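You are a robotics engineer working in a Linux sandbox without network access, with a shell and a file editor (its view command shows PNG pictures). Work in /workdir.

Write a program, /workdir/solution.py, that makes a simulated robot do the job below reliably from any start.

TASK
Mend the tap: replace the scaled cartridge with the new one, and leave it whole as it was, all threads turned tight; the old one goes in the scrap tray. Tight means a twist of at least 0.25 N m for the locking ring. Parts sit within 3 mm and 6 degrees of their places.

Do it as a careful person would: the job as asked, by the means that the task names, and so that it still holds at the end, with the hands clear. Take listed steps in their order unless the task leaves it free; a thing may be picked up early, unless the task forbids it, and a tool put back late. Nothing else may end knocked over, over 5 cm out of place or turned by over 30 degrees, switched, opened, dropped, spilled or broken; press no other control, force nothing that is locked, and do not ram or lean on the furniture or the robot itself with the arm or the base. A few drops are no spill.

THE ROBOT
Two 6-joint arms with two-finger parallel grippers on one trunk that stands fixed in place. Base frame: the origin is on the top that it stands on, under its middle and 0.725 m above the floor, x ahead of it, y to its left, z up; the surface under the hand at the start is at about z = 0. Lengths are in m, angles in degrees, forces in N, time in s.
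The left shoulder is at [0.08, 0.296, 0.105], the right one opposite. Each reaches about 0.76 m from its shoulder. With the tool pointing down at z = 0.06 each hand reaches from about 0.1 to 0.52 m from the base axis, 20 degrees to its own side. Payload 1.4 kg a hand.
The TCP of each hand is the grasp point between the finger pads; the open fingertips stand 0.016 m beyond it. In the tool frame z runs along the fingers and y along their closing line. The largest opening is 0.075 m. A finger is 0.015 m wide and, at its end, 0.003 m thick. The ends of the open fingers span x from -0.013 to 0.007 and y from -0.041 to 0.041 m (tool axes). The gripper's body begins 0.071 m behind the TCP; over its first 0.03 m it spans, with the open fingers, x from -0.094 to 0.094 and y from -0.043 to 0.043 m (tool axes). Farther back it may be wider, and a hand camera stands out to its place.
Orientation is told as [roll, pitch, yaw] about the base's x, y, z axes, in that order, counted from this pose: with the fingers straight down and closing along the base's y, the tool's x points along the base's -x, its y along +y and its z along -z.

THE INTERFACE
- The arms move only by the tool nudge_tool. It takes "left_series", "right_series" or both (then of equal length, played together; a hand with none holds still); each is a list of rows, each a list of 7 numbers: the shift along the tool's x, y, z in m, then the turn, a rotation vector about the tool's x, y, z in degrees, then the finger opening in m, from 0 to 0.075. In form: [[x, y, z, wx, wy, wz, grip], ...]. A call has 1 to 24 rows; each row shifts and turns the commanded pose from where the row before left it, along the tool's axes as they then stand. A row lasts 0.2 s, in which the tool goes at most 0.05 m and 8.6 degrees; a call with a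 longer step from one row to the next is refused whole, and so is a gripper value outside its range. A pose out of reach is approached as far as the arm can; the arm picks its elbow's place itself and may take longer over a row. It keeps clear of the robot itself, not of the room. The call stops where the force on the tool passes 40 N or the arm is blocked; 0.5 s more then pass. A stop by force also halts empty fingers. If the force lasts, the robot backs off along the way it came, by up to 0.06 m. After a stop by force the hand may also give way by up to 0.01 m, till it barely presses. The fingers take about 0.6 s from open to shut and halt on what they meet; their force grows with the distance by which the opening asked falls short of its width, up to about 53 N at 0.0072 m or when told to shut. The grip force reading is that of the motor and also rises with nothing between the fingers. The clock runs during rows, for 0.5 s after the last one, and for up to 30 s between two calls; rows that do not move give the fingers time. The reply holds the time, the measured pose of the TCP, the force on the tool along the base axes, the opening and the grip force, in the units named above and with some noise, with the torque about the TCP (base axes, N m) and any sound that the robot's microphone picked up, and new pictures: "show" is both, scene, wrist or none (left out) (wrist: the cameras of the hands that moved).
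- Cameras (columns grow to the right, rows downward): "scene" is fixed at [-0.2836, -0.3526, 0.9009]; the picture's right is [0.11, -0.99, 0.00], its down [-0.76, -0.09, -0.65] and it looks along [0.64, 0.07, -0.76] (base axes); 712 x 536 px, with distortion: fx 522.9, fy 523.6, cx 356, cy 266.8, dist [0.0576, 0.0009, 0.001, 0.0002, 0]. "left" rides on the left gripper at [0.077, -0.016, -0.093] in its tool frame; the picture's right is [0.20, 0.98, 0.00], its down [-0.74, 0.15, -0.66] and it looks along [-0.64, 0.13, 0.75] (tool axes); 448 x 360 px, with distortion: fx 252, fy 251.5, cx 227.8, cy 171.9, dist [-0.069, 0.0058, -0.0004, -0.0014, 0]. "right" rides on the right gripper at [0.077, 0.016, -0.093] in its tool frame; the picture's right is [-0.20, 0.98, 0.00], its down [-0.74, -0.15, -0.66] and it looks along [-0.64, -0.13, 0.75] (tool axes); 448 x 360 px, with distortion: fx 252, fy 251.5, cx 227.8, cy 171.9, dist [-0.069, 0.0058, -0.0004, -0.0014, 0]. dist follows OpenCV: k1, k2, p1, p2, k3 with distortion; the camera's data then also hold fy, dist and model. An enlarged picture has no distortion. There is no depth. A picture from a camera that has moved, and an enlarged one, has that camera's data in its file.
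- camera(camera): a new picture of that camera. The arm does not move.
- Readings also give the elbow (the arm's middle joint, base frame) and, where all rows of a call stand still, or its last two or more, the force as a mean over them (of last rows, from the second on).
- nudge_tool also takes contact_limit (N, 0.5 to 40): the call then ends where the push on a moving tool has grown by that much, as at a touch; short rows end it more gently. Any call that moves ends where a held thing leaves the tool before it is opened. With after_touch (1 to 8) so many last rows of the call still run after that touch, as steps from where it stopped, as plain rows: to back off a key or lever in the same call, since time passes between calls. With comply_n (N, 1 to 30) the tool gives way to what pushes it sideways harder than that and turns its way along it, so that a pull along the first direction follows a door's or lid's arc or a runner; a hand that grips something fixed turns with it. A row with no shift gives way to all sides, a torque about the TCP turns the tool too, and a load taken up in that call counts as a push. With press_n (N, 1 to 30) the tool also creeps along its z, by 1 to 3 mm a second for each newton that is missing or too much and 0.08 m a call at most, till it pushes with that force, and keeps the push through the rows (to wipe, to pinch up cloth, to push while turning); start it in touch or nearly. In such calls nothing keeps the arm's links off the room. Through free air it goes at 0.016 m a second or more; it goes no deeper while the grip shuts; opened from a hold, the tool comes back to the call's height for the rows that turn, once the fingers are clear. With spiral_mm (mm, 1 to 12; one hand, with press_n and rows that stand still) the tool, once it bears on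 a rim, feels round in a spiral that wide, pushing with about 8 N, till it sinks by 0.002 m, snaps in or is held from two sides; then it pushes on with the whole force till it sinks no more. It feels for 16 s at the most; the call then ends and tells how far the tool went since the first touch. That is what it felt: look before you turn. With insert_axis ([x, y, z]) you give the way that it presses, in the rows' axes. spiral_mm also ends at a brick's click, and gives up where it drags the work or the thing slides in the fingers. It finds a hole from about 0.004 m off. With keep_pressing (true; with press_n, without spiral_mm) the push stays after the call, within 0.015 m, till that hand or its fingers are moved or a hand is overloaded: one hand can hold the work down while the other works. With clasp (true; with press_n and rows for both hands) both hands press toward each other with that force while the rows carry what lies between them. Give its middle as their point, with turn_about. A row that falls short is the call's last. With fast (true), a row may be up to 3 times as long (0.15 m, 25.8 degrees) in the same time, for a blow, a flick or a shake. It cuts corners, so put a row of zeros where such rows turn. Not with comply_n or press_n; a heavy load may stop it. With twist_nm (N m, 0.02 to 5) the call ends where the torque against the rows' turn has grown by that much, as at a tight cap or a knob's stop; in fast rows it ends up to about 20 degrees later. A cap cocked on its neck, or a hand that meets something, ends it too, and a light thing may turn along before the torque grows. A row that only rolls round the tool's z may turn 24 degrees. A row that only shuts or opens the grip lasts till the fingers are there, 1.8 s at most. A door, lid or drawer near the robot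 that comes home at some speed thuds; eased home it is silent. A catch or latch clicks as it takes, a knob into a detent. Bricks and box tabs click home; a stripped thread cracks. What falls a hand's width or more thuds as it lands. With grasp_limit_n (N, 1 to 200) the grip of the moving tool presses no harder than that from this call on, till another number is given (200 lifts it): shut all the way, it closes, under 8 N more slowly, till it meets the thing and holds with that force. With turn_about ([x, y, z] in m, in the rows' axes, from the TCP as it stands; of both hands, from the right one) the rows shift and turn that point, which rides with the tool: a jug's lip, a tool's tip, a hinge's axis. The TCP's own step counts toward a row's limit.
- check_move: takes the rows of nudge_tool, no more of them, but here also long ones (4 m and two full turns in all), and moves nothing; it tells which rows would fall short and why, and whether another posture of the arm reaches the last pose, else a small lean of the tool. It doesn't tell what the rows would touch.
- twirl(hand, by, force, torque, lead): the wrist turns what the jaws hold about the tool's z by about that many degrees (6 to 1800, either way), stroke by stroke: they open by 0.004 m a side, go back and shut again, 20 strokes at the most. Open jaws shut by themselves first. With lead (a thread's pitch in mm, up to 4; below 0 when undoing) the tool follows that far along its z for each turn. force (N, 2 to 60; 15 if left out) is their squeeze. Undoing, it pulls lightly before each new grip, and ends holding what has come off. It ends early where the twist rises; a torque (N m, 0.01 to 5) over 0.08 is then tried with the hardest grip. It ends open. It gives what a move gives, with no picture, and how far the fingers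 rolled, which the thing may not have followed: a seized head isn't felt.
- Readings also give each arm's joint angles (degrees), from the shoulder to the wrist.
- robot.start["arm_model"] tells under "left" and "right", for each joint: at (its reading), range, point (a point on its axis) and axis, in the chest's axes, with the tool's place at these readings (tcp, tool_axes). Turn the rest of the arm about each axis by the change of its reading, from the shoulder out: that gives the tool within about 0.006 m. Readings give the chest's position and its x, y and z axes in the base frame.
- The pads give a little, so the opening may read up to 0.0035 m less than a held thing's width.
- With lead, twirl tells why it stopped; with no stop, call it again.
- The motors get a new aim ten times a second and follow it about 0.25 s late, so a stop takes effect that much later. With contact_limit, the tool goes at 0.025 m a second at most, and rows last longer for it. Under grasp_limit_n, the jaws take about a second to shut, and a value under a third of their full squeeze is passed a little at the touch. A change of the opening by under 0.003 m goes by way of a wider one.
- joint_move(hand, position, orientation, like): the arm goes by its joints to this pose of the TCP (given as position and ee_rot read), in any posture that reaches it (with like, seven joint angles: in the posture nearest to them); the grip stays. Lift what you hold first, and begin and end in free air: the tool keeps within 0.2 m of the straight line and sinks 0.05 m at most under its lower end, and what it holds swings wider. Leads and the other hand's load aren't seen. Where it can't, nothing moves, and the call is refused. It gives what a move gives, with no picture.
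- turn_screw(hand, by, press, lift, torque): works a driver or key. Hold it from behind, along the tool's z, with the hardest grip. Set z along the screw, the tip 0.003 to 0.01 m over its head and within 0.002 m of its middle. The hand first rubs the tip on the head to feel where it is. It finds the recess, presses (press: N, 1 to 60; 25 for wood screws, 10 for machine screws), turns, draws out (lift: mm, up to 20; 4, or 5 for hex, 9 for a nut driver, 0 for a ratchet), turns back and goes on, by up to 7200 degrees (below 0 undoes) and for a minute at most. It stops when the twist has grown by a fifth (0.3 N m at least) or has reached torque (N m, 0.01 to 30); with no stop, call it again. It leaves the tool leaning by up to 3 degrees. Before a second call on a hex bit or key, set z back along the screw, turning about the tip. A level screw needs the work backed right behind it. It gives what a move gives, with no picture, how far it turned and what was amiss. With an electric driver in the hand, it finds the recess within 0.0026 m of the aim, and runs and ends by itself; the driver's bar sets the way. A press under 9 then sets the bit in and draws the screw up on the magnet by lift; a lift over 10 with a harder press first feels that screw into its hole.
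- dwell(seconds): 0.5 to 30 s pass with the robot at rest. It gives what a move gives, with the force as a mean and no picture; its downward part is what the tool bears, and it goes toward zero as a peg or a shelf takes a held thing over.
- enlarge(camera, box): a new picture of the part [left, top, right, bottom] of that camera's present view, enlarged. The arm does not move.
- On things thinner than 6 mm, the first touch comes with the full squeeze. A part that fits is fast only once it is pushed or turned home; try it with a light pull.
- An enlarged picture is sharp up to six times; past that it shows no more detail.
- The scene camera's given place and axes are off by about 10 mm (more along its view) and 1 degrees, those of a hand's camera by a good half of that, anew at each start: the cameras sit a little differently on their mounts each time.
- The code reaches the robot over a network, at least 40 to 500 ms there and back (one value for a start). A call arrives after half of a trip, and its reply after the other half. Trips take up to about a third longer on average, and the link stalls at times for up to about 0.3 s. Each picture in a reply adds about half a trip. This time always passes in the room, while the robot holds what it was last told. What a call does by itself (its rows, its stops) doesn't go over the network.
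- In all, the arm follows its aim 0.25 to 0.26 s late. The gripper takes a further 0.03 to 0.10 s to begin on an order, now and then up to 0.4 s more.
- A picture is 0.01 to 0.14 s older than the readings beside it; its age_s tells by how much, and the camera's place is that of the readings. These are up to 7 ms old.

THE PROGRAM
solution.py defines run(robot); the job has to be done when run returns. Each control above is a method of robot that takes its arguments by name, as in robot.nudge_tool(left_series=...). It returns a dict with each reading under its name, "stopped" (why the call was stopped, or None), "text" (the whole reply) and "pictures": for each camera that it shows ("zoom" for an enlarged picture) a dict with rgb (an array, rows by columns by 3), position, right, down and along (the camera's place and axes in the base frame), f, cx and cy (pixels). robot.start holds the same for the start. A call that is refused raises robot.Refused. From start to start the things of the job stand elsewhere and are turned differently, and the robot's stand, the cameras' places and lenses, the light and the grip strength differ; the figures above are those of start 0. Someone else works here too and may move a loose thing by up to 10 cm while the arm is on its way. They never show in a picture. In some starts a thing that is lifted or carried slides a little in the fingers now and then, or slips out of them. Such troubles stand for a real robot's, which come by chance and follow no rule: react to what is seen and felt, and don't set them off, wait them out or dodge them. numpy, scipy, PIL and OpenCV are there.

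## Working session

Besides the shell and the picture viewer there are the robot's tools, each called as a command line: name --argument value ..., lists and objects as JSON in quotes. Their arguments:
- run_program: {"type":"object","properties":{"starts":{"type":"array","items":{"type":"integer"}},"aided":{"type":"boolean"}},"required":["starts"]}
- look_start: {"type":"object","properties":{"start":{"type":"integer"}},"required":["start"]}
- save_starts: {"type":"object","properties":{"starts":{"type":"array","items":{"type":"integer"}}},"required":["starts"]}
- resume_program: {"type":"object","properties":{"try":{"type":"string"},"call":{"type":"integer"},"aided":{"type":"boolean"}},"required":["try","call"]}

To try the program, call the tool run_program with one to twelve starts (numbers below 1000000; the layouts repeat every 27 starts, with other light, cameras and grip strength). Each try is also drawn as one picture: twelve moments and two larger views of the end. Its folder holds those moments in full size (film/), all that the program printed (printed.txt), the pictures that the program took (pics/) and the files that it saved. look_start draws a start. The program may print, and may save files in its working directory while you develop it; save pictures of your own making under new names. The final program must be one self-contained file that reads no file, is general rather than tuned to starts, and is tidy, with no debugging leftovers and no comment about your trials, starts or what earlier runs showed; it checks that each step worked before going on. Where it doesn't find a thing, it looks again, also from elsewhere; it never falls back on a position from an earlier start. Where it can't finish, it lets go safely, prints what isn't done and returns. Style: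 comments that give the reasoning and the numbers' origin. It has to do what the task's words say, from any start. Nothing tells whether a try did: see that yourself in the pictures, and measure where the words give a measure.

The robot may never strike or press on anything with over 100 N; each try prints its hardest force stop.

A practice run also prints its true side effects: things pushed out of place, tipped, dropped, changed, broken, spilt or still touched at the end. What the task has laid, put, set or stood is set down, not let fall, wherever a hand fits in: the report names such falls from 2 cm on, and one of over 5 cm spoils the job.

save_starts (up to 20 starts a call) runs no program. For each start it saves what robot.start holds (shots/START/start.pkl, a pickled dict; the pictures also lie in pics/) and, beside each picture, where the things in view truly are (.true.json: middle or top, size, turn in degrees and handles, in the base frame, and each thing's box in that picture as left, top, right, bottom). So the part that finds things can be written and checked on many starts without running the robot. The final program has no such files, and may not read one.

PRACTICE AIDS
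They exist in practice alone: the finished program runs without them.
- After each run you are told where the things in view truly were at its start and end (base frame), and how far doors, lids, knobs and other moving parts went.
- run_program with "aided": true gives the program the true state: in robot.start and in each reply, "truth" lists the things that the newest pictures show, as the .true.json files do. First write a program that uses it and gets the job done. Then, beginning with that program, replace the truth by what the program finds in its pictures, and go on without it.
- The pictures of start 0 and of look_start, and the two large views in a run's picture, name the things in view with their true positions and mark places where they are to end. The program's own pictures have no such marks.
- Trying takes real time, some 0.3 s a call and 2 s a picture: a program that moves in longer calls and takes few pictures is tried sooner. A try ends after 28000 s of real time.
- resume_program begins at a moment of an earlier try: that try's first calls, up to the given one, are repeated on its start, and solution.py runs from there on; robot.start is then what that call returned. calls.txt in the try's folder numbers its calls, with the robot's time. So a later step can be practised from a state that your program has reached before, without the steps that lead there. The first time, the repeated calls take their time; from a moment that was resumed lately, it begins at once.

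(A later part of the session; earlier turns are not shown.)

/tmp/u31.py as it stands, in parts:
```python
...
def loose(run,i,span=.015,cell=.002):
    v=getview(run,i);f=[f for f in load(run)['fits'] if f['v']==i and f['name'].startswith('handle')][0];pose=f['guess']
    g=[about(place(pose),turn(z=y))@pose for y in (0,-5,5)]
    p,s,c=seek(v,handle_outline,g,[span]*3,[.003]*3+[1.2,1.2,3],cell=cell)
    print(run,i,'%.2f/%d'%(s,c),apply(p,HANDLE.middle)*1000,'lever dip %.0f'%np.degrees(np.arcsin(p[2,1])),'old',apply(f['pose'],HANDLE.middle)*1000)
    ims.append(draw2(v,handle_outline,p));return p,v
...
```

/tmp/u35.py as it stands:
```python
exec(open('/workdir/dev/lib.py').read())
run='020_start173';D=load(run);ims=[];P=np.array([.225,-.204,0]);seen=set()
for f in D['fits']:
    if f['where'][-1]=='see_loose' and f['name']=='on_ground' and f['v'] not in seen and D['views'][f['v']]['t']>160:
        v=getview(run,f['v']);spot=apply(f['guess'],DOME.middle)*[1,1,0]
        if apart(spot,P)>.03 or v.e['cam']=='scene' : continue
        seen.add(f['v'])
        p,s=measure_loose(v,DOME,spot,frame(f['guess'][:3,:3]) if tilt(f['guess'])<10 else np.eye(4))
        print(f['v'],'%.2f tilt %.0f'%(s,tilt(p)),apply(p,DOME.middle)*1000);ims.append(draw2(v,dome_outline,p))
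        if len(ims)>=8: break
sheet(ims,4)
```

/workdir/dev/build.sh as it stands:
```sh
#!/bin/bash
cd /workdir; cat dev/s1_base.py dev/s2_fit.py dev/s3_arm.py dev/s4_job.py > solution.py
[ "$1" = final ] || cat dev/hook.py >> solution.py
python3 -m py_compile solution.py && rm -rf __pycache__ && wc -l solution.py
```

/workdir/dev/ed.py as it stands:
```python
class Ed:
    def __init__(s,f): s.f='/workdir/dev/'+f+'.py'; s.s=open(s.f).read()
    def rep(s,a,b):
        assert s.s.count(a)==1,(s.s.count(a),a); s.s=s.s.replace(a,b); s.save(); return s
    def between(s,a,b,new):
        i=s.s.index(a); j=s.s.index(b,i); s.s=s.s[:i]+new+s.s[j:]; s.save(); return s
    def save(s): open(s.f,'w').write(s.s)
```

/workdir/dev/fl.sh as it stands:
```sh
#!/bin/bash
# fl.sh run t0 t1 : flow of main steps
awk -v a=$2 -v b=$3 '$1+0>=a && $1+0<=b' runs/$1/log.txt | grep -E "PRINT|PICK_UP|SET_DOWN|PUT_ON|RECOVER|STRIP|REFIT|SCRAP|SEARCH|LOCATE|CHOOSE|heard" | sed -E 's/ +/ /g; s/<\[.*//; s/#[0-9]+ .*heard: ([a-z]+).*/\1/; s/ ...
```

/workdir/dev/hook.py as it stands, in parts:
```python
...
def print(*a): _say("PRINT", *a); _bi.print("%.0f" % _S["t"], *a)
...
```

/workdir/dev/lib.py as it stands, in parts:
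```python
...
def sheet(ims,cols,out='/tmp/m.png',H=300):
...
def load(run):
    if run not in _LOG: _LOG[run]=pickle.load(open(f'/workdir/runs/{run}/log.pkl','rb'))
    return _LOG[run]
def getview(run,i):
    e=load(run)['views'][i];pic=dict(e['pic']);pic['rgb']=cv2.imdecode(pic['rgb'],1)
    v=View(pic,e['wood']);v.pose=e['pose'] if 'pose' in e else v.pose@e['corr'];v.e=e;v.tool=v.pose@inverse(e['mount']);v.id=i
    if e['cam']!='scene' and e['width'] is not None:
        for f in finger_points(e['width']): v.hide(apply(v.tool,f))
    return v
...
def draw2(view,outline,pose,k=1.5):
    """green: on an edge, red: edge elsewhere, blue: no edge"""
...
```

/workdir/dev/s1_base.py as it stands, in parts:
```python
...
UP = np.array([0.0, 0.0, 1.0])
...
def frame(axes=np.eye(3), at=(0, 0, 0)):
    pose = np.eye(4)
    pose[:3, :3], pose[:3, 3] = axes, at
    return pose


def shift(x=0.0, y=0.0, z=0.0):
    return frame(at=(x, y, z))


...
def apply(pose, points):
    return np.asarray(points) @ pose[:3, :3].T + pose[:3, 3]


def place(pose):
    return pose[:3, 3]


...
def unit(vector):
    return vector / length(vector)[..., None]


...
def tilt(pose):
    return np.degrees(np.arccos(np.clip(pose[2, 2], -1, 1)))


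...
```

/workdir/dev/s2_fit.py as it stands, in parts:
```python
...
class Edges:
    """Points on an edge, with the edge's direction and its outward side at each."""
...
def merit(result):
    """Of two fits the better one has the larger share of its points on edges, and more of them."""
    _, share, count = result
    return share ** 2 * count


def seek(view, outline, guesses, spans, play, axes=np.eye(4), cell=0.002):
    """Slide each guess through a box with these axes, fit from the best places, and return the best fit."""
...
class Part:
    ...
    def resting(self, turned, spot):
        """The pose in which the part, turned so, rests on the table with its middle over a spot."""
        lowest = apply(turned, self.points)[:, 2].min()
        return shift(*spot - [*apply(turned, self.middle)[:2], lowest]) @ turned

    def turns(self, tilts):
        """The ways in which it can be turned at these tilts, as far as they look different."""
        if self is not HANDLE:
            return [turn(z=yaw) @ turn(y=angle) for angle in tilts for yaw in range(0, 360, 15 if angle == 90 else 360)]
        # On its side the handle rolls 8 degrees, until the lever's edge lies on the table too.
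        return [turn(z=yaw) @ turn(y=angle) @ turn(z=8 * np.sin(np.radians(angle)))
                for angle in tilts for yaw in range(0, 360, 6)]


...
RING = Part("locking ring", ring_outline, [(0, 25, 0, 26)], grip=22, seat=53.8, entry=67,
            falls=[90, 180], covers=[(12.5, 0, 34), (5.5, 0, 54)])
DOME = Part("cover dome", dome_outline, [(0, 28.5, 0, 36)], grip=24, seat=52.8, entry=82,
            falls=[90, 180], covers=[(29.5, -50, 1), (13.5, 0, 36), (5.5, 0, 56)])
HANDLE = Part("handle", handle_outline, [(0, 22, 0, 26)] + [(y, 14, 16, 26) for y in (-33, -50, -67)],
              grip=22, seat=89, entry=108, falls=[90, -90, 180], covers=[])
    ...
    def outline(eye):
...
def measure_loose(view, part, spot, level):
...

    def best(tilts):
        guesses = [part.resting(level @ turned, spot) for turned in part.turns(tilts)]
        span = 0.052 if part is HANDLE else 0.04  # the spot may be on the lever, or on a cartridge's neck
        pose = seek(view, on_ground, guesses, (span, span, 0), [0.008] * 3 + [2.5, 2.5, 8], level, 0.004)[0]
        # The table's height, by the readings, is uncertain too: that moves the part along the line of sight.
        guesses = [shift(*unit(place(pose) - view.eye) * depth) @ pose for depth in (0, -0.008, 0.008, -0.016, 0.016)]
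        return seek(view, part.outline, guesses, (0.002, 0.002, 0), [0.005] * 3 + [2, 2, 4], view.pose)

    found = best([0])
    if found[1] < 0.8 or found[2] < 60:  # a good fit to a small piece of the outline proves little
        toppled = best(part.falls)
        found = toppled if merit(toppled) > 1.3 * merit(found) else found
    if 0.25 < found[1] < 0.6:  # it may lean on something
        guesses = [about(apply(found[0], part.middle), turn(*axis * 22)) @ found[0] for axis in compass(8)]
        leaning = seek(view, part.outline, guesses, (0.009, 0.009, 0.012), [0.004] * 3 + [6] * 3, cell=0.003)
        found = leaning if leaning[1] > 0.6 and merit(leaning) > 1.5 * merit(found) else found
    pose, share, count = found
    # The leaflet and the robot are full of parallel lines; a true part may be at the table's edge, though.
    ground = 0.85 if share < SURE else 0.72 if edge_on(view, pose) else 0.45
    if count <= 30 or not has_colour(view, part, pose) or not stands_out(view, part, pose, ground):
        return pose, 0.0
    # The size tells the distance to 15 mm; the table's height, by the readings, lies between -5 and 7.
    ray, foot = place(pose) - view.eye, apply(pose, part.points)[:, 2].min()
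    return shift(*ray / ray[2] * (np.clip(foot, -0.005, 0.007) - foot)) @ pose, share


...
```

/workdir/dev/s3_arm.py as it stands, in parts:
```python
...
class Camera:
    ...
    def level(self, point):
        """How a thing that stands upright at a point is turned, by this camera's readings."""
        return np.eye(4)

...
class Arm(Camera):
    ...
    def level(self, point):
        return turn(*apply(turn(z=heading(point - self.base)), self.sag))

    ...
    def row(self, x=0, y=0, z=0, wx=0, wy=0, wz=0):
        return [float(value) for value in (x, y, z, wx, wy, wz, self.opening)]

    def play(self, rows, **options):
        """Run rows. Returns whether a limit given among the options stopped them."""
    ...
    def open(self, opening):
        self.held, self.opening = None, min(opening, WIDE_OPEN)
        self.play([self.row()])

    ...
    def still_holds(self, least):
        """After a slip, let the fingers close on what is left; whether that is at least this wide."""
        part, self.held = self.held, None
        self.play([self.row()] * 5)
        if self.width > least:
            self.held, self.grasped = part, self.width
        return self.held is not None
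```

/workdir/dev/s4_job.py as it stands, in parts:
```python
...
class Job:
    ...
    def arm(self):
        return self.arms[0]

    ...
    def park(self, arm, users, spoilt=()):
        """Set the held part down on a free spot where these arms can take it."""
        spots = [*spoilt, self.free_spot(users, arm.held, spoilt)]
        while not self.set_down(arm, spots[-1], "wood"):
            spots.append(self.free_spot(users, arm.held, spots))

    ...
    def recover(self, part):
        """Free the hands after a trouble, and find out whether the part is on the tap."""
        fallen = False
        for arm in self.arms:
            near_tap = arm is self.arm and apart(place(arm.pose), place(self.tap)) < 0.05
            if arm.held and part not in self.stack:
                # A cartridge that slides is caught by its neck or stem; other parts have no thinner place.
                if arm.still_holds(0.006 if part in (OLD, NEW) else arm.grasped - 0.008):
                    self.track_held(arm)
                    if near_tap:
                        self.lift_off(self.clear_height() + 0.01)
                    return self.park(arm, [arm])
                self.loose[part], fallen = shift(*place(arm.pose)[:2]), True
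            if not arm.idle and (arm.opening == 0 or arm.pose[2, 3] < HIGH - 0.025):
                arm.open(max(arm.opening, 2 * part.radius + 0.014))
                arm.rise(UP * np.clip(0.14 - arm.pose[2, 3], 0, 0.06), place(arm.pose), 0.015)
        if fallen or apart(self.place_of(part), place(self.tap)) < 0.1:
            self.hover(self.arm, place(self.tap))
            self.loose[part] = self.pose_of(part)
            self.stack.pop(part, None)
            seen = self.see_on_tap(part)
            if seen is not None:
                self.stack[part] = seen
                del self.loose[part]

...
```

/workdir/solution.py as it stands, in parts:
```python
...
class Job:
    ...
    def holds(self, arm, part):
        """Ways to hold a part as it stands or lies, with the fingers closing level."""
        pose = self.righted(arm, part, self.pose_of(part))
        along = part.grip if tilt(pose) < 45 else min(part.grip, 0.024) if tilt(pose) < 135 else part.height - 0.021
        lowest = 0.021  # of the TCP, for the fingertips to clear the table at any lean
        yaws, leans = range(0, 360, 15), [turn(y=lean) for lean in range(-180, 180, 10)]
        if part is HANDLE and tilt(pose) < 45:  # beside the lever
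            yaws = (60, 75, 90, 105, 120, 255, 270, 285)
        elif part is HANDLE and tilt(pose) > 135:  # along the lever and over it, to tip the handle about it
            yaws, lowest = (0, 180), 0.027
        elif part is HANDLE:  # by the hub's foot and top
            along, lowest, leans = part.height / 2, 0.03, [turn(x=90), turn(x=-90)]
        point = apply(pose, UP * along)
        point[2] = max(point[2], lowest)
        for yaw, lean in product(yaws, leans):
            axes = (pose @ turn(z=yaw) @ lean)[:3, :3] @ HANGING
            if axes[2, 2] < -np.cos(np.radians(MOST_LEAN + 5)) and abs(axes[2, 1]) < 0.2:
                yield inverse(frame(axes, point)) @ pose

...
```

View /tmp/m.png

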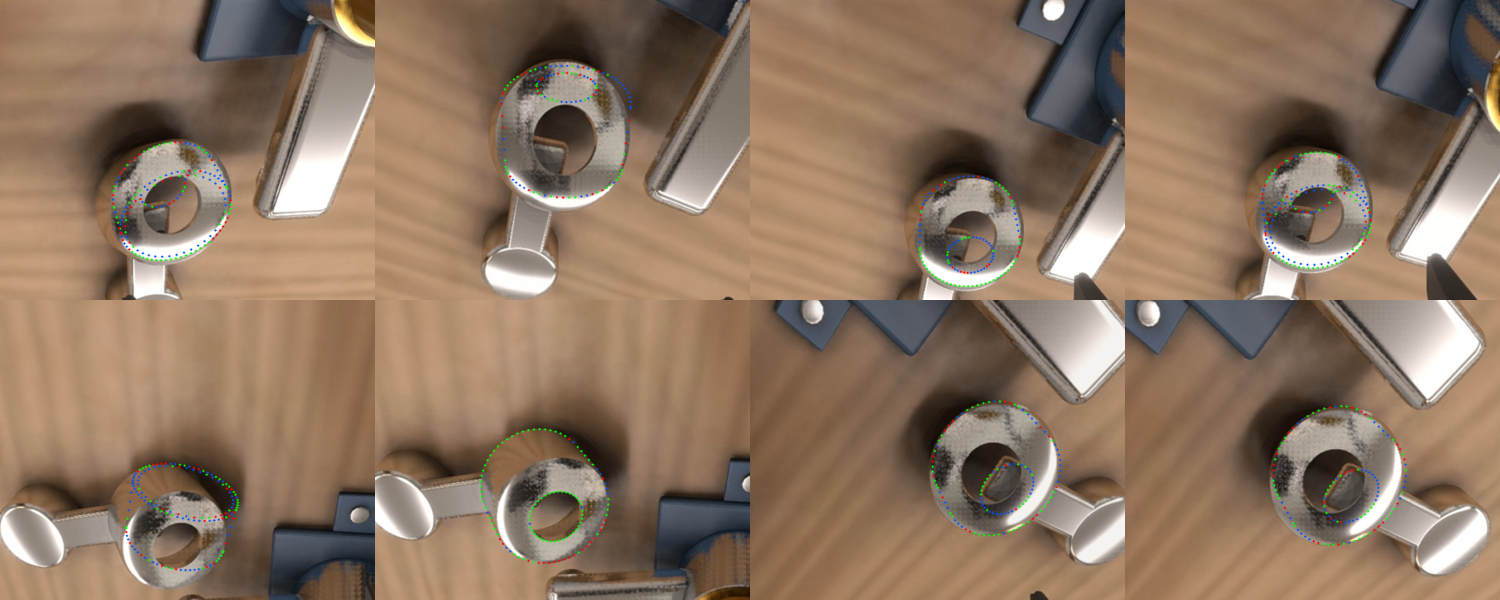

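```bash
cd /workdir; python3 - <<'E'
exec(open('/workdir/dev/ed.py').read())
e=Ed('s2_fit')
e.between('''    def best(tilts):''','''    pose, share, count = found
    # The leaflet''','''    def best(tilts, slack=2.5):
        guesses = [part.resting(level @ turned, spot) for turned in part.turns(tilts)]
        span = 0.052 if part is HANDLE else 0.04  # the spot may be on the lever, or on a cartridge's neck
        pose = seek(view, on_ground, guesses, (span, span, 0), [0.008] * 3 + [slack, slack, 8], level, 0.004)[0]
        # The table's height, by the readings, is uncertain too: that moves the part along the line of sight.
        guesses = [shift(*unit(place(pose) - view.eye) * depth) @ pose for depth in (0, -0.008, 0.008, -0.016, 0.016)]
        return seek(view, part.outline, guesses, (0.002, 0.002, 0), [0.005] * 3 + [0.8 * slack] * 2 + [4], view.pose)

    found = best([0])
    if found[1] < 0.8 or found[2] < 60:  # a good fit to a small piece of the outline proves little
        toppled = best(part.falls)
        found = toppled if merit(toppled) > 1.3 * merit(found) else found
    if part in (RING, DOME) and 0.2 < found[1] < 0.6:  # a cup may have come to rest on something
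        leaning = best([26, 154], 7)
        found = leaning if leaning[1] > 0.6 and merit(leaning) > 1.5 * merit(found) else found
''')
e.rep("for yaw in range(0, 360, 15 if angle == 90 else 360)]","for yaw in range(0, 360, 15 if angle % 180 else 360)]")
E
time python3 /tmp/u35.py
```

```text
41 0.00 tilt 175 [ 253.6 -180.6    2. ]
73 0.00 tilt 91 [ 229.1 -184.3   14.9]
83 0.00 tilt 4 [ 248.  -177.1   11.1]
84 0.00 tilt 177 [ 251.4 -174.2    1.7]
91 0.00 tilt 86 [ 220.5 -185.5   19.8]
92 0.00 tilt 4 [ 222.4 -187.7   33.6]
99 0.00 tilt 4 [ 243.9 -198.5   22.1]
100 0.00 tilt 2 [ 243.9 -198.    22.2]
real	0m25.591s
user	0m25.099s
sys	0m0.472s
```

```bash
cd /workdir; cat > /tmp/u36.py <<'E'
exec(open('/workdir/dev/lib.py').read())
run='020_start173';D=load(run);ims=[];part=DOME
def on_ground(eye):
    edges = part.outline(eye)
    return edges + [Edges(edge.points, edge.along, edge.outward, "ground", edge.seen) for edge in edges]
for i in (41,73,83,84,91,92,99,100):
    f=next(f for f in D['fits'] if f['v']==i);v=getview(run,i);spot=apply(f['guess'],DOME.middle)*[1,1,0];level=frame(f['guess'][:3,:3]);s=''
    for name,ol,tl,sp in (('g',on_ground,[26,154],(0.04,0.04,0)),('o',part.outline,[26,154],(0.04,0.04,0)),('oz',part.outline,[26,154],(0.032,0.032,0.012))):
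        guesses=[part.resting(level@t,spot+UP*0.006*(name=='oz')) for t in part.turns(tl)]
        pose=seek(v,ol,guesses,sp,[.008]*3+[7,7,8],level,.004)[0]
        guesses = [shift(*unit(place(pose) - v.eye) * depth) @ pose for depth in (0, -0.008, 0.008, -0.016, 0.016)]
        p,sh,c=seek(v, part.outline, guesses, (0.002, 0.002, 0), [0.005] * 3 + [5,5,4], v.pose)
        s+=' | %s %.2f/%d t%.0f z%.0f'%(name,sh,c,tilt(p),apply(p,part.middle)[2]*1000)
    print(i,s);ims.append(draw2(v,dome_outline,p))
sheet(ims,4)
E
time python3 /tmp/u36.py
```

```text
41  | g 0.49/86 t150 z30 | o 0.49/85 t150 z30 | oz 0.48/84 t150 z30
73  | g 0.53/84 t151 z29 | o 0.53/84 t149 z23 | oz 0.54/87 t151 z23
83  | g 0.47/82 t150 z30 | o 0.48/84 t150 z30 | oz 0.44/71 t144 z16
84  | g 0.47/82 t150 z30 | o 0.49/85 t150 z30 | oz 0.47/76 t144 z16
91  | g 0.44/72 t152 z35 | o 0.75/85 t30 z37 | oz 0.51/82 t147 z24
92  | g 0.50/82 t151 z34 | o 0.70/81 t31 z37 | oz 0.52/83 t147 z24
99  | g 0.57/92 t148 z27 | o 0.69/64 t32 z34 | oz 0.66/73 t31 z38
100  | g 0.57/91 t150 z28 | o 0.57/95 t151 z28 | oz 0.53/87 t154 z28
real	0m31.234s
user	0m28.540s
sys	0m3.598s
```

```bash
cd /workdir; sed -i "s/for name,ol,tl,sp in .*/for name,ol,tl,sp in (('g',on_ground,[26],(0.04,0.04,0)),('o',part.outline,[26],(0.04,0.04,0))):/" /tmp/u36.py; python3 /tmp/u36.py
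```

```text
41  | g 0.34/40 t28 z24 | o 0.53/60 t32 z23
73  | g 0.70/68 t31 z30 | o 0.75/85 t30 z35
83  | g 0.40/46 t30 z15 | o 0.49/54 t35 z27
84  | g 0.31/36 t19 z33 | o 0.71/82 t31 z37
91  | g 0.75/86 t30 z37 | o 0.75/85 t30 z37
92  | g 0.71/82 t31 z37 | o 0.75/85 t31 z37
99  | g 0.66/69 t32 z33 | o 0.69/64 t32 z34
100  | g 0.66/69 t32 z33 | o 0.68/76 t30 z34
```

```bash
cd /workdir; python3 - <<'E'
exec(open('/workdir/dev/ed.py').read())
e=Ed('s2_fit')
e.rep("def best(tilts, slack=2.5):","def best(tilts, outline=on_ground, slack=2.5):")
e.rep("pose = seek(view, on_ground, guesses, (span","pose = seek(view, outline, guesses, (span")
e.rep('''        leaning = best([26, 154], 7)
        found = leaning if leaning[1] > 0.6 and merit(leaning) > 1.5 * merit(found) else found
''','''        leaning = max((best([angle], part.outline, 7) for angle in (26, 154)), key=merit)
        found = leaning if leaning[1] > 0.65 and merit(leaning) > 1.5 * merit(found) else found
''')
e=Ed('s4_job')
e.rep('''        point = apply(pose, UP * along)
''','''        askew = abs(np.sin(np.radians(2 * tilt(pose)))) / 2  # a part that leans may need the fingers to lean too
        point = apply(pose, UP * along)
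''')
e.rep("abs(axes[2, 1]) < 0.2:","abs(axes[2, 1]) < max(0.2, askew):")
E
python3 /tmp/u35.py; mv dev/test.json dev/test.off; dev/build.sh final; python3 -c "import ast;ast.parse(open('/workdir/solution.py').read())"; wc -l solution.py
```

```text
41 0.00 tilt 175 [ 253.6 -180.6    2. ]
73 0.77 tilt 30 [ 225.8 -190.7   34.9]
83 0.00 tilt 4 [ 248.  -177.1   11.1]
84 0.71 tilt 31 [ 227.5 -192.2   36.9]
91 0.74 tilt 30 [ 223.  -189.2   36.9]
92 0.75 tilt 31 [ 223.1 -189.1   36.8]
99 0.00 tilt 4 [ 243.9 -198.5   22.1]
100 0.66 tilt 31 [ 234.1 -197.6   33.5]
1772 solution.py
1772 solution.py
```

run_program --starts '[189,190,191,192,193,194,195,196,197,198,199,200]'

```text
start 189: the program ran to its end; ended at 548 s after 433 calls; force stops 0; side effects: none; picture: runs/021_start189/film.png
truly, at the start (base frame, m): new cartridge middle [0.151, 0.062, 0.033], turned -75.0 degrees; cover dome middle [0.301, -0.124, 0.07], turned -45.0 degrees; tap handle middle [0.281, -0.144, 0.103], turned -45.0 degrees; scrap tray top [0.433, -0.524, 0.004], turned -76.0 degrees; scrap tray middle [0.433, -0.524, 0.011], turned -76.0 degrees; leaflet middle [0.557, 0.132, 0.133], turned -34.0 degrees
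truly, at the end (base frame, m): cover dome middle [0.301, -0.124, 0.07], turned -33.0 degrees; tap handle middle [0.281, -0.144, 0.103], turned -45.0 degrees; scaled cartridge middle [0.433, -0.523, 0.037], turned -109.0 degrees; scrap tray top [0.433, -0.524, 0.004], turned -76.0 degrees; scrap tray middle [0.433, -0.524, 0.011], turned -76.0 degrees; leaflet middle [0.557, 0.132, 0.133], turned -34.0 degrees
Trouble: the scaled cartridge is not in the tray.
Trouble: the locking ring is not where it was.
The tap is mended.

start 190: the program ran to its end; ended at 626 s after 388 calls; force stops 0; side effects: none; picture: runs/021_start190/film.png
truly, at the start (base frame, m): new cartridge middle [0.366, -0.091, 0.033], turned 138.0 degrees; cover dome middle [0.265, -0.159, 0.07], turned -45.0 degrees; tap handle middle [0.245, -0.179, 0.103], turned -45.0 degrees; scrap tray top [0.46, -0.586, 0.004], turned -23.0 degrees; scrap tray middle [0.46, -0.586, 0.011], turned -23.0 degrees; leaflet middle [0.584, 0.014, 0.133], turned -41.0 degrees
truly, at the end (base frame, m): cover dome middle [0.265, -0.159, 0.07], turned -46.0 degrees; tap handle middle [0.245, -0.179, 0.103], turned -45.0 degrees; scaled cartridge middle [0.465, -0.584, 0.037], turned -110.0 degrees; scrap tray top [0.46, -0.586, 0.004], turned -23.0 degrees; leaflet middle [0.584, 0.014, 0.133], turned -41.0 degrees; scrap tray middle [0.46, -0.586, 0.011], turned -23.0 degrees
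The tap is mended.

start 191: the program ran to its end; ended at 721 s after 531 calls; force stops 0; side effects: none; picture: runs/021_start191/film.png
truly, at the start (base frame, m): new cartridge middle [0.382, 0.277, 0.033], turned -86.0 degrees; cover dome middle [0.275, -0.15, 0.07], turned -90.0 degrees; tap handle middle [0.247, -0.15, 0.103], turned -90.0 degrees; scrap tray top [0.076, -0.554, 0.004], turned -135.0 degrees; leaflet middle [0.654, -0.263, 0.133], turned -80.0 degrees; scrap tray middle [0.076, -0.554, 0.011], turned -135.0 degrees
truly, at the end (base frame, m): new cartridge middle [0.275, -0.15, 0.075], turned -176.0 degrees; locking ring middle [0.275, -0.15, 0.069], turned -73.0 degrees; cover dome middle [0.275, -0.15, 0.07], turned -88.0 degrees; tap handle middle [0.247, -0.15, 0.103], turned -90.0 degrees; scaled cartridge middle [0.074, -0.555, 0.037], turned 149.0 degrees; scrap tray top [0.076, -0.554, 0.004], turned -135.0 degrees; scrap tray middle [0.076, -0.554, 0.011], turned -135.0 degrees; leaflet middle [0.654, -0.263, 0.133], turned -80.0 degrees
Trouble: the new cartridge is not where it was.
The tap is mended.

start 192: the program crashed; ended at 915 s after 642 calls; force stops 0; side effects: none; picture: runs/021_start192/film.png
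truly, at the start (base frame, m): new cartridge middle [0.15, -0.194, 0.033], turned -129.0 degrees; cover dome middle [0.075, -0.1, 0.07], turned 90.0 degrees; tap handle middle [0.103, -0.1, 0.103], turned 90.0 degrees; scrap tray top [0.274, 0.252, 0.004], turned 93.0 degrees; scrap tray middle [0.274, 0.252, 0.011], turned 93.0 degrees
truly, at the end (base frame, m): new cartridge middle [0.075, -0.101, 0.075], turned -65.0 degrees; cover dome middle [0.075, -0.1, 0.07], turned 129.0 degrees; tap handle middle [0.285, -0.149, 0.013], turned 98.0 degrees; scaled cartridge middle [0.273, 0.251, 0.037], turned 121.0 degrees; scrap tray top [0.274, 0.252, 0.004], turned 93.0 degrees; scrap tray middle [0.274, 0.252, 0.011], turned 93.0 degrees
Trouble: the locking ring is not where it was.
Trouble: the locking ring slipped.
Trouble: the hand cannot bring the handle to its seat.
Trouble: the hand cannot bring the handle to its seat.
Trouble: the handle slipped.
Trouble: the right hand was stopped: stopped in row 2 (right hand): the held thing left the tool; the commanded pose is now the measured one.
Traceback (most recent call last):
  File "solution.py", line 1765, in run
    job.work()
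    ~~~~~~~~^^
  File "solution.py", line 1745, in work
    if self.insist(step, part):
       ~~~~~~~~~~~^^^^^^^^^^^^
  File "solution.py", line 1731, in insist
    self.recover(part)
    ~~~~~~~~~~~~^^^^^^
  File "solution.py", line 1716, in recover
    if fallen or apart(self.place_of(part), place(self.tap)) < 0.1:
                       ~~~~~~~~~~~~~^^^^^^
  File "solution.py", line 1084, in place_of
    return apply(self.pose_of(part), part.middle) * [1, 1, 0]
                 ~~~~~~~~~~~~^^^^^^
  File "solution.py", line 1080, in pose_of
    return self.tap @ self.stack[part] if part in self.stack else self.loose[part]
                                                                  ~~~~~~~~~~^^^^^^
KeyError: <<run_path>.Part object at 0x7f2e6a8ac050>

start 193: the program ran to its end; ended at 675 s after 470 calls; force stops 0; side effects: none; picture: runs/021_start193/film.png
truly, at the start (base frame, m): new cartridge middle [0.103, -0.064, 0.033], turned 162.0 degrees; cover dome middle [0.371, -0.194, 0.07], turned -45.0 degrees; tap handle middle [0.351, -0.214, 0.103], turned -45.0 degrees; scrap tray top [0.553, -0.442, 0.004], turned -63.0 degrees; scrap tray middle [0.553, -0.442, 0.011], turned -63.0 degrees; leaflet middle [0.614, 0.06, 0.133], turned -49.0 degrees
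truly, at the end (base frame, m): cover dome middle [0.371, -0.194, 0.07], turned -49.0 degrees; tap handle middle [0.351, -0.214, 0.103], turned -45.0 degrees; scaled cartridge middle [0.55, -0.442, 0.037], turned -92.0 degrees; scrap tray top [0.553, -0.442, 0.004], turned -63.0 degrees; leaflet middle [0.614, 0.06, 0.133], turned -49.0 degrees; scrap tray middle [0.553, -0.442, 0.011], turned -63.0 degrees
Trouble: the handle is not where it was.
Trouble: the handle slipped.
Trouble: the hands cannot get at the handle.
Trouble: the hands cannot get at the handle.
The tap is mended.

start 194: the program ran to its end; ended at 599 s after 440 calls; force stops 0; side effects: none; picture: runs/021_start194/film.png
truly, at the start (base frame, m): new cartridge middle [0.125, -0.036, 0.033], turned 24.0 degrees; cover dome middle [0.301, -0.124, 0.07], turned -45.0 degrees; tap handle middle [0.281, -0.144, 0.103], turned -45.0 degrees; scrap tray top [0.387, -0.565, 0.004], turned -48.0 degrees; scrap tray middle [0.387, -0.565, 0.011], turned -48.0 degrees; leaflet middle [0.552, 0.031, 0.133], turned -49.0 degrees
truly, at the end (base frame, m): cover dome middle [0.301, -0.124, 0.07], turned -46.0 degrees; tap handle middle [0.281, -0.144, 0.103], turned -45.0 degrees; scaled cartridge middle [0.388, -0.567, 0.037], turned -114.0 degrees; scrap tray top [0.387, -0.565, 0.004], turned -48.0 degrees; leaflet middle [0.552, 0.031, 0.133], turned -49.0 degrees; scrap tray middle [0.387, -0.565, 0.011], turned -48.0 degrees
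Trouble: the new cartridge is not where it was.
The tap is mended.

start 195: the program ran to its end; ended at 606 s after 438 calls; force stops 0; side effects: none; picture: runs/021_start195/film.png
truly, at the start (base frame, m): new cartridge middle [0.24, 0.208, 0.033], turned -124.0 degrees; cover dome middle [0.275, -0.05, 0.07], turned -90.0 degrees; tap handle middle [0.247, -0.05, 0.103], turned -90.0 degrees; scrap tray top [0.219, -0.418, 0.004], turned -95.0 degrees; scrap tray middle [0.219, -0.418, 0.011], turned -95.0 degrees; leaflet middle [0.637, -0.059, 0.133], turned -79.0 degrees
truly, at the end (base frame, m): new cartridge middle [0.274, -0.05, 0.075], turned 172.0 degrees; locking ring middle [0.275, -0.05, 0.069], turned 98.0 degrees; cover dome middle [0.275, -0.05, 0.07], turned -78.0 degrees; tap handle middle [0.247, -0.05, 0.103], turned -90.0 degrees; scaled cartridge middle [0.219, -0.421, 0.037], turned -172.0 degrees; scrap tray top [0.219, -0.418, 0.004], turned -95.0 degrees; scrap tray middle [0.219, -0.418, 0.011], turned -95.0 degrees
The tap is mended.

start 196: the program ran to its end; ended at 677 s after 415 calls; force stops 0; side effects: none; picture: runs/021_start196/film.png
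truly, at the start (base frame, m): new cartridge middle [0.355, 0.06, 0.033], turned -76.0 degrees; cover dome middle [0.371, -0.194, 0.07], turned -45.0 degrees; tap handle middle [0.351, -0.214, 0.103], turned -45.0 degrees; scrap tray middle [0.525, -0.513, 0.011], turned -35.0 degrees; leaflet middle [0.699, -0.034, 0.133], turned -52.0 degrees
truly, at the end (base frame, m): cover dome middle [0.371, -0.194, 0.07], turned -45.0 degrees; tap handle middle [0.351, -0.214, 0.103], turned -45.0 degrees; scaled cartridge middle [0.53, -0.521, 0.037], turned -84.0 degrees; scrap tray middle [0.525, -0.513, 0.011], turned -35.0 degrees; leaflet middle [0.699, -0.034, 0.133], turned -52.0 degrees
The tap is mended.

start 197: the program ran to its end; ended at 557 s after 422 calls; force stops 0; side effects: none; picture: runs/021_start197/film.png
truly, at the start (base frame, m): new cartridge middle [0.178, -0.032, 0.033], turned 139.0 degrees; cover dome middle [0.301, -0.124, 0.07], turned -45.0 degrees; tap handle middle [0.281, -0.144, 0.103], turned -45.0 degrees; scrap tray top [0.473, -0.542, 0.004], turned -96.0 degrees; scrap tray middle [0.473, -0.542, 0.011], turned -96.0 degrees; leaflet middle [0.567, 0.166, 0.133], turned -51.0 degrees
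truly, at the end (base frame, m): cover dome middle [0.301, -0.124, 0.07], turned -58.0 degrees; tap handle middle [0.281, -0.143, 0.103], turned -45.0 degrees; scaled cartridge middle [0.469, -0.542, 0.037], turned -117.0 degrees; scrap tray top [0.473, -0.542, 0.004], turned -96.0 degrees; leaflet middle [0.567, 0.166, 0.133], turned -51.0 degrees; scrap tray middle [0.473, -0.542, 0.011], turned -96.0 degrees
The tap is mended.

start 198: the program ran to its end; ended at 586 s after 405 calls; force stops 0; side effects: none; picture: runs/021_start198/film.png
truly, at the start (base frame, m): new cartridge middle [0.267, -0.116, 0.033], turned -36.0 degrees; cover dome middle [0.336, -0.23, 0.07], turned -45.0 degrees; tap handle middle [0.316, -0.25, 0.103], turned -45.0 degrees; scrap tray middle [0.456, -0.585, 0.011], turned -92.0 degrees; leaflet middle [0.626, -0.086, 0.133], turned -59.0 degrees
truly, at the end (base frame, m): cover dome middle [0.336, -0.23, 0.07], turned -45.0 degrees; tap handle middle [0.316, -0.25, 0.103], turned -44.0 degrees; scaled cartridge middle [0.461, -0.589, 0.037], turned -96.0 degrees; scrap tray top [0.456, -0.585, 0.004], turned -92.0 degrees; scrap tray middle [0.456, -0.585, 0.011], turned -92.0 degrees; leaflet middle [0.626, -0.086, 0.133], turned -59.0 degrees
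The tap is mended.

start 199: the program ran to its end; ended at 629 s after 437 calls; force stops 0; side effects: none; picture: runs/021_start199/film.png
truly, at the start (base frame, m): new cartridge middle [0.148, 0.094, 0.033], turned -110.0 degrees; cover dome middle [0.275, 0.15, 0.07], turned -90.0 degrees; tap handle middle [0.247, 0.15, 0.103], turned -90.0 degrees; scrap tray top [0.229, -0.287, 0.004], turned -64.0 degrees; scrap tray middle [0.229, -0.287, 0.011], turned -64.0 degrees; leaflet middle [0.614, 0.039, 0.133], turned -100.0 degrees
truly, at the end (base frame, m): new cartridge middle [0.275, 0.151, 0.075], turned -61.0 degrees; cover dome middle [0.275, 0.15, 0.07], turned -87.0 degrees; tap handle middle [0.247, 0.15, 0.103], turned -90.0 degrees; scaled cartridge middle [0.233, -0.29, 0.037], turned 178.0 degrees; scrap tray top [0.229, -0.287, 0.004], turned -64.0 degrees; scrap tray middle [0.229, -0.287, 0.011], turned -64.0 degrees
The tap is mended.

start 200: the program ran to its end; ended at 617 s after 446 calls; force stops 0; side effects: none; picture: runs/021_start200/film.png
truly, at the start (base frame, m): new cartridge middle [0.019, -0.114, 0.033], turned 5.0 degrees; cover dome middle [0.125, -0.15, 0.07], turned 90.0 degrees; tap handle middle [0.153, -0.15, 0.103], turned 90.0 degrees; scrap tray middle [0.308, 0.235, 0.011], turned 117.0 degrees
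truly, at the end (base frame, m): cover dome middle [0.125, -0.15, 0.07], turned 88.0 degrees; tap handle middle [0.153, -0.15, 0.103], turned 91.0 degrees; scaled cartridge middle [0.307, 0.235, 0.037], turned 134.0 degrees; scrap tray top [0.308, 0.235, 0.004], turned 117.0 degrees; scrap tray middle [0.308, 0.235, 0.011], turned 117.0 degrees
The tap is mended.
```

```bash
cd /workdir; ls runs/021_start192 runs/021_start192/pics | head -12; ls runs/021_start192/pics | wc -l; sed -n '1,3p' runs/021_start192/calls.txt | cut -c1-300; tail -32 runs/021_start192/calls.txt | cut -c1-200
```

```text
runs/021_start192:
calls.txt
film
film.png
pics
printed.txt
solution.py

runs/021_start192/pics:
000_left.json
000_left.png
000_right.json
380
1 0.3 s camera
2 1.6 s enlarge
3 5.2 s enlarge
611 874.0 s enlarge
612 880.3 s check_move
613 880.6 s check_move
614 881.0 s check_move
615 882.5 s nudge_tool
616 884.6 s nudge_tool
617 884.9 s enlarge
618 886.5 s nudge_tool
619 886.9 s enlarge
620 888.8 s nudge_tool
621 889.9 s nudge_tool
622 890.2 s enlarge
623 891.8 s nudge_tool
624 892.8 s nudge_tool
625 893.1 s enlarge
626 894.8 s nudge_tool
627 895.8 s nudge_tool
628 896.1 s enlarge
629 898.5 s nudge_tool
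630 900.2 s nudge_tool
631 901.2 s nudge_tool
632 901.5 s enlarge
633 904.1 s nudge_tool
634 904.5 s enlarge
635 905.8 s check_move
636 907.3 s nudge_tool
637 907.6 s camera
638 908.1 s enlarge
639 910.7 s nudge_tool
640 911.9 s nudge_tool
641 913.3 s nudge_tool
642 915.1 s nudge_tool
```

View /workdir/runs/021_start192/film.png

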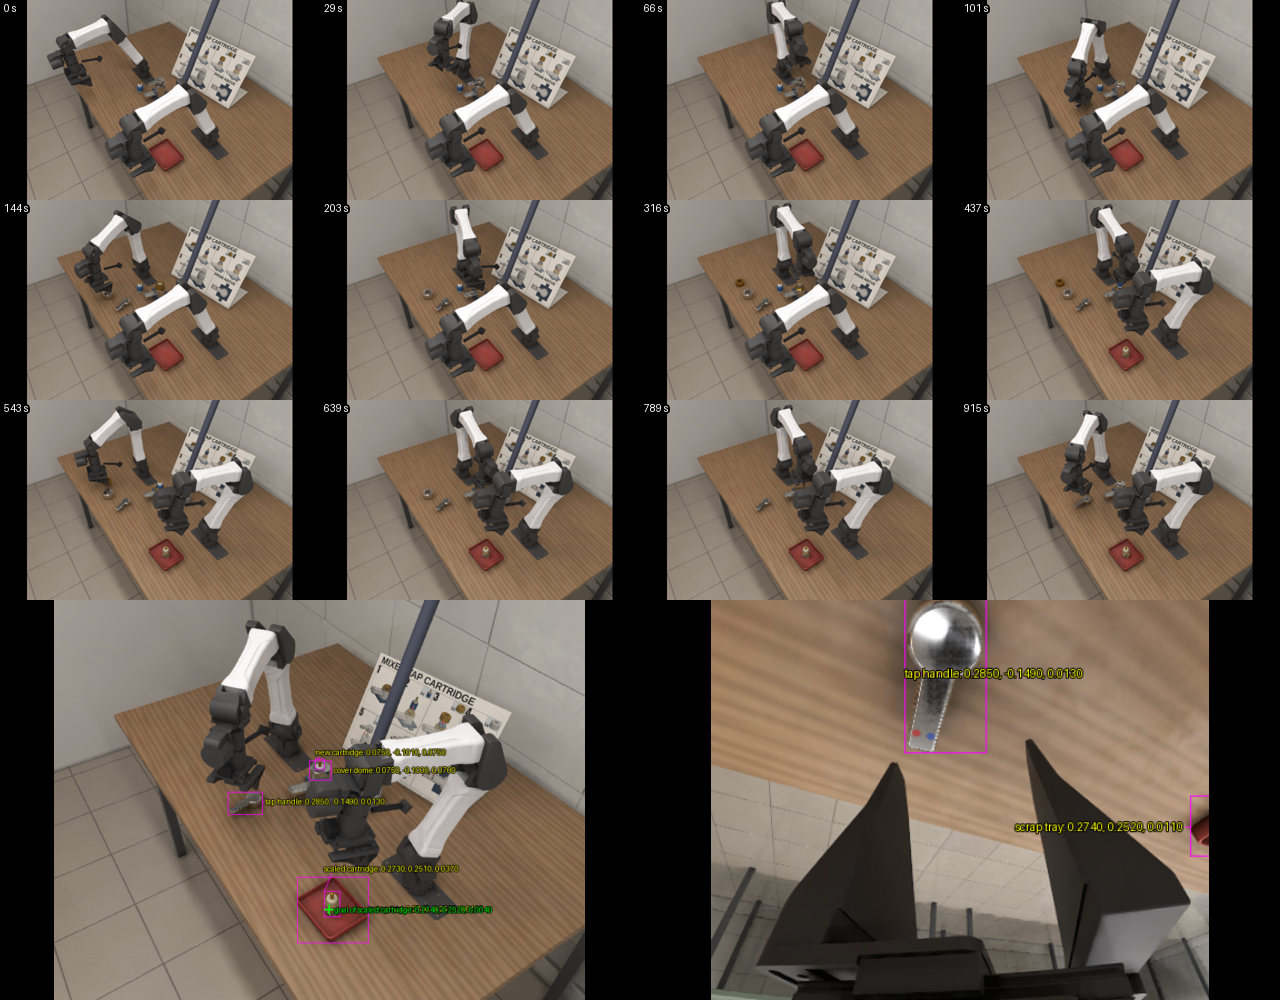

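```bash
cd /workdir; python3 - <<'E'
exec(open('/workdir/dev/ed.py').read())
e=Ed('s3_arm')
e.rep('''        part, self.held = self.held, None
        self.play([self.row()] * 5)
''','''        part, self.held = self.held, None
        for _ in range(2):
            with suppress(Trouble):  # the robot stops the call if the part leaves the fingers only now
                self.play([self.row()] * 3)
''')
e=Ed('s4_job')
e.rep('''            if arm.held and part not in self.stack:
                # A cartridge''','''            if arm.held and part not in self.stack:
                self.loose[part], fallen = shift(*place(arm.pose)[:2]), True
                # A cartridge''')
e.rep('''                    return self.park(arm, [arm])
                self.loose[part], fallen = shift(*place(arm.pose)[:2]), True
''','''                    return self.park(arm, [arm])
''')
E
dev/build.sh
```

```text
1897 solution.py
```

run_program --starts '[189,192,193]' --aided true

```text
start 189: the program ran to its end; ended at 540 s after 423 calls; force stops 0; side effects: none; picture: runs/022_start189/film.png
truly, at the start (base frame, m): new cartridge middle [0.151, 0.062, 0.033], turned -75.0 degrees; cover dome middle [0.301, -0.124, 0.07], turned -45.0 degrees; tap handle middle [0.281, -0.144, 0.103], turned -45.0 degrees; scrap tray top [0.433, -0.524, 0.004], turned -76.0 degrees; scrap tray middle [0.433, -0.524, 0.011], turned -76.0 degrees; leaflet middle [0.557, 0.132, 0.133], turned -34.0 degrees
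truly, at the end (base frame, m): cover dome middle [0.301, -0.124, 0.07], turned -37.0 degrees; tap handle middle [0.281, -0.144, 0.103], turned -45.0 degrees; scaled cartridge middle [0.434, -0.526, 0.037], turned -108.0 degrees; scrap tray top [0.433, -0.524, 0.004], turned -76.0 degrees; scrap tray middle [0.433, -0.524, 0.011], turned -76.0 degrees; leaflet middle [0.557, 0.132, 0.133], turned -34.0 degrees
540 The tap is mended.

start 192: the program ran to its end; ended at 872 s after 582 calls; force stops 0; side effects: none; picture: runs/022_start192/film.png
truly, at the start (base frame, m): new cartridge middle [0.15, -0.194, 0.033], turned -129.0 degrees; cover dome middle [0.075, -0.1, 0.07], turned 90.0 degrees; tap handle middle [0.103, -0.1, 0.103], turned 90.0 degrees; scrap tray top [0.274, 0.252, 0.004], turned 93.0 degrees; scrap tray middle [0.274, 0.252, 0.011], turned 93.0 degrees
truly, at the end (base frame, m): cover dome middle [0.075, -0.1, 0.07], turned 102.0 degrees; tap handle middle [0.103, -0.1, 0.103], turned 91.0 degrees; scaled cartridge middle [0.271, 0.255, 0.037], turned 123.0 degrees; scrap tray top [0.274, 0.252, 0.004], turned 93.0 degrees; scrap tray middle [0.274, 0.252, 0.011], turned 93.0 degrees
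778 Trouble: the handle slipped.
872 The tap is mended.

start 193: the program ran to its end; ended at 604 s after 447 calls; force stops 0; side effects: none; picture: runs/022_start193/film.png
truly, at the start (base frame, m): new cartridge middle [0.103, -0.064, 0.033], turned 162.0 degrees; cover dome middle [0.371, -0.194, 0.07], turned -45.0 degrees; tap handle middle [0.351, -0.214, 0.103], turned -45.0 degrees; scrap tray top [0.553, -0.442, 0.004], turned -63.0 degrees; scrap tray middle [0.553, -0.442, 0.011], turned -63.0 degrees; leaflet middle [0.614, 0.06, 0.133], turned -49.0 degrees
truly, at the end (base frame, m): cover dome middle [0.371, -0.194, 0.07], turned -20.0 degrees; tap handle middle [0.352, -0.214, 0.103], turned -45.0 degrees; scaled cartridge middle [0.548, -0.442, 0.037], turned -91.0 degrees; scrap tray top [0.553, -0.442, 0.004], turned -63.0 degrees; leaflet middle [0.614, 0.06, 0.133], turned -49.0 degrees; scrap tray middle [0.553, -0.442, 0.011], turned -63.0 degrees
271 Trouble: the new cartridge slipped.
604 The tap is mended.
```

```bash
cd /workdir; ls dev/test.* ; dev/fl.sh 022_start192 690 900; python3 dev/slips.py 022; sed -n '555,612p' runs/021_start192/calls.txt | awk '{printf "%s:%s:%s ", $1,$2,substr($4,1,3)} END {print ""}' | fold -w 200
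```

```text
dev/test.off
691 REFIT dome| 691 Lo R dome| 696 c R dome | 696 P R dome | 714 PUT_ON dome| 714 c R dome | 741 snap| 745 REFIT| 745 Lo R| 750 c R | 750 c R | 750 c R | 750 P R | 778 PRINT Trouble: the slipped.| 778 RECOVER| 787 REFIT| 787 Lo R|
 808 c R | 808 c R | 808 c R | 808 P R | 837 PUT_ON| 837 c R | 861 snap| 871 PRINT The tap is mended.| 
022 192 778 handle PICK_UP 3s z47 -> z13 tilt 0 moved 14, from tap 225 (tool 214) OK
022 193 271 new cartridge PUT_ON 5s z168 -> z33 tilt 0 moved 99, from tap 311 (tool 215) OK
555:803.2:enl 556:804.0:enl 557:805.9:nud 558:807.0:nud 559:808.0:nud 560:809.1:nud 561:810.5:nud 562:811.8:nud 563:813.2:nud 564:814.4:nud 565:815.9:nud 566:817.3:nud 567:818.3:nud 568:819.6:nud 569:
821.2:nud 570:822.2:nud 571:822.6:enl 572:824.1:che 573:827.1:nud 574:827.4:cam 575:828.0:enl 576:833.7:che 577:834.0:che 578:834.4:che 579:836.2:nud 580:838.4:nud 581:838.7:enl 582:840.3:nud 583:840.
6:enl 584:842.5:nud 585:843.5:nud 586:843.8:enl 587:845.5:nud 588:845.8:enl 589:847.5:nud 590:847.8:enl 591:850.2:nud 592:851.9:nud 593:852.9:nud 594:853.2:enl 595:855.8:nud 596:856.1:enl 597:857.6:ch
e 598:859.1:nud 599:859.4:cam 600:859.9:enl 601:862.5:nud 602:862.8:enl 603:864.8:nud 604:866.7:nud 605:868.1:nud 606:869.4:nud 607:871.0:nud 608:871.3:che 609:873.2:nud 610:873.5:cam 611:874.0:enl 61
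2:880.3:che 
```

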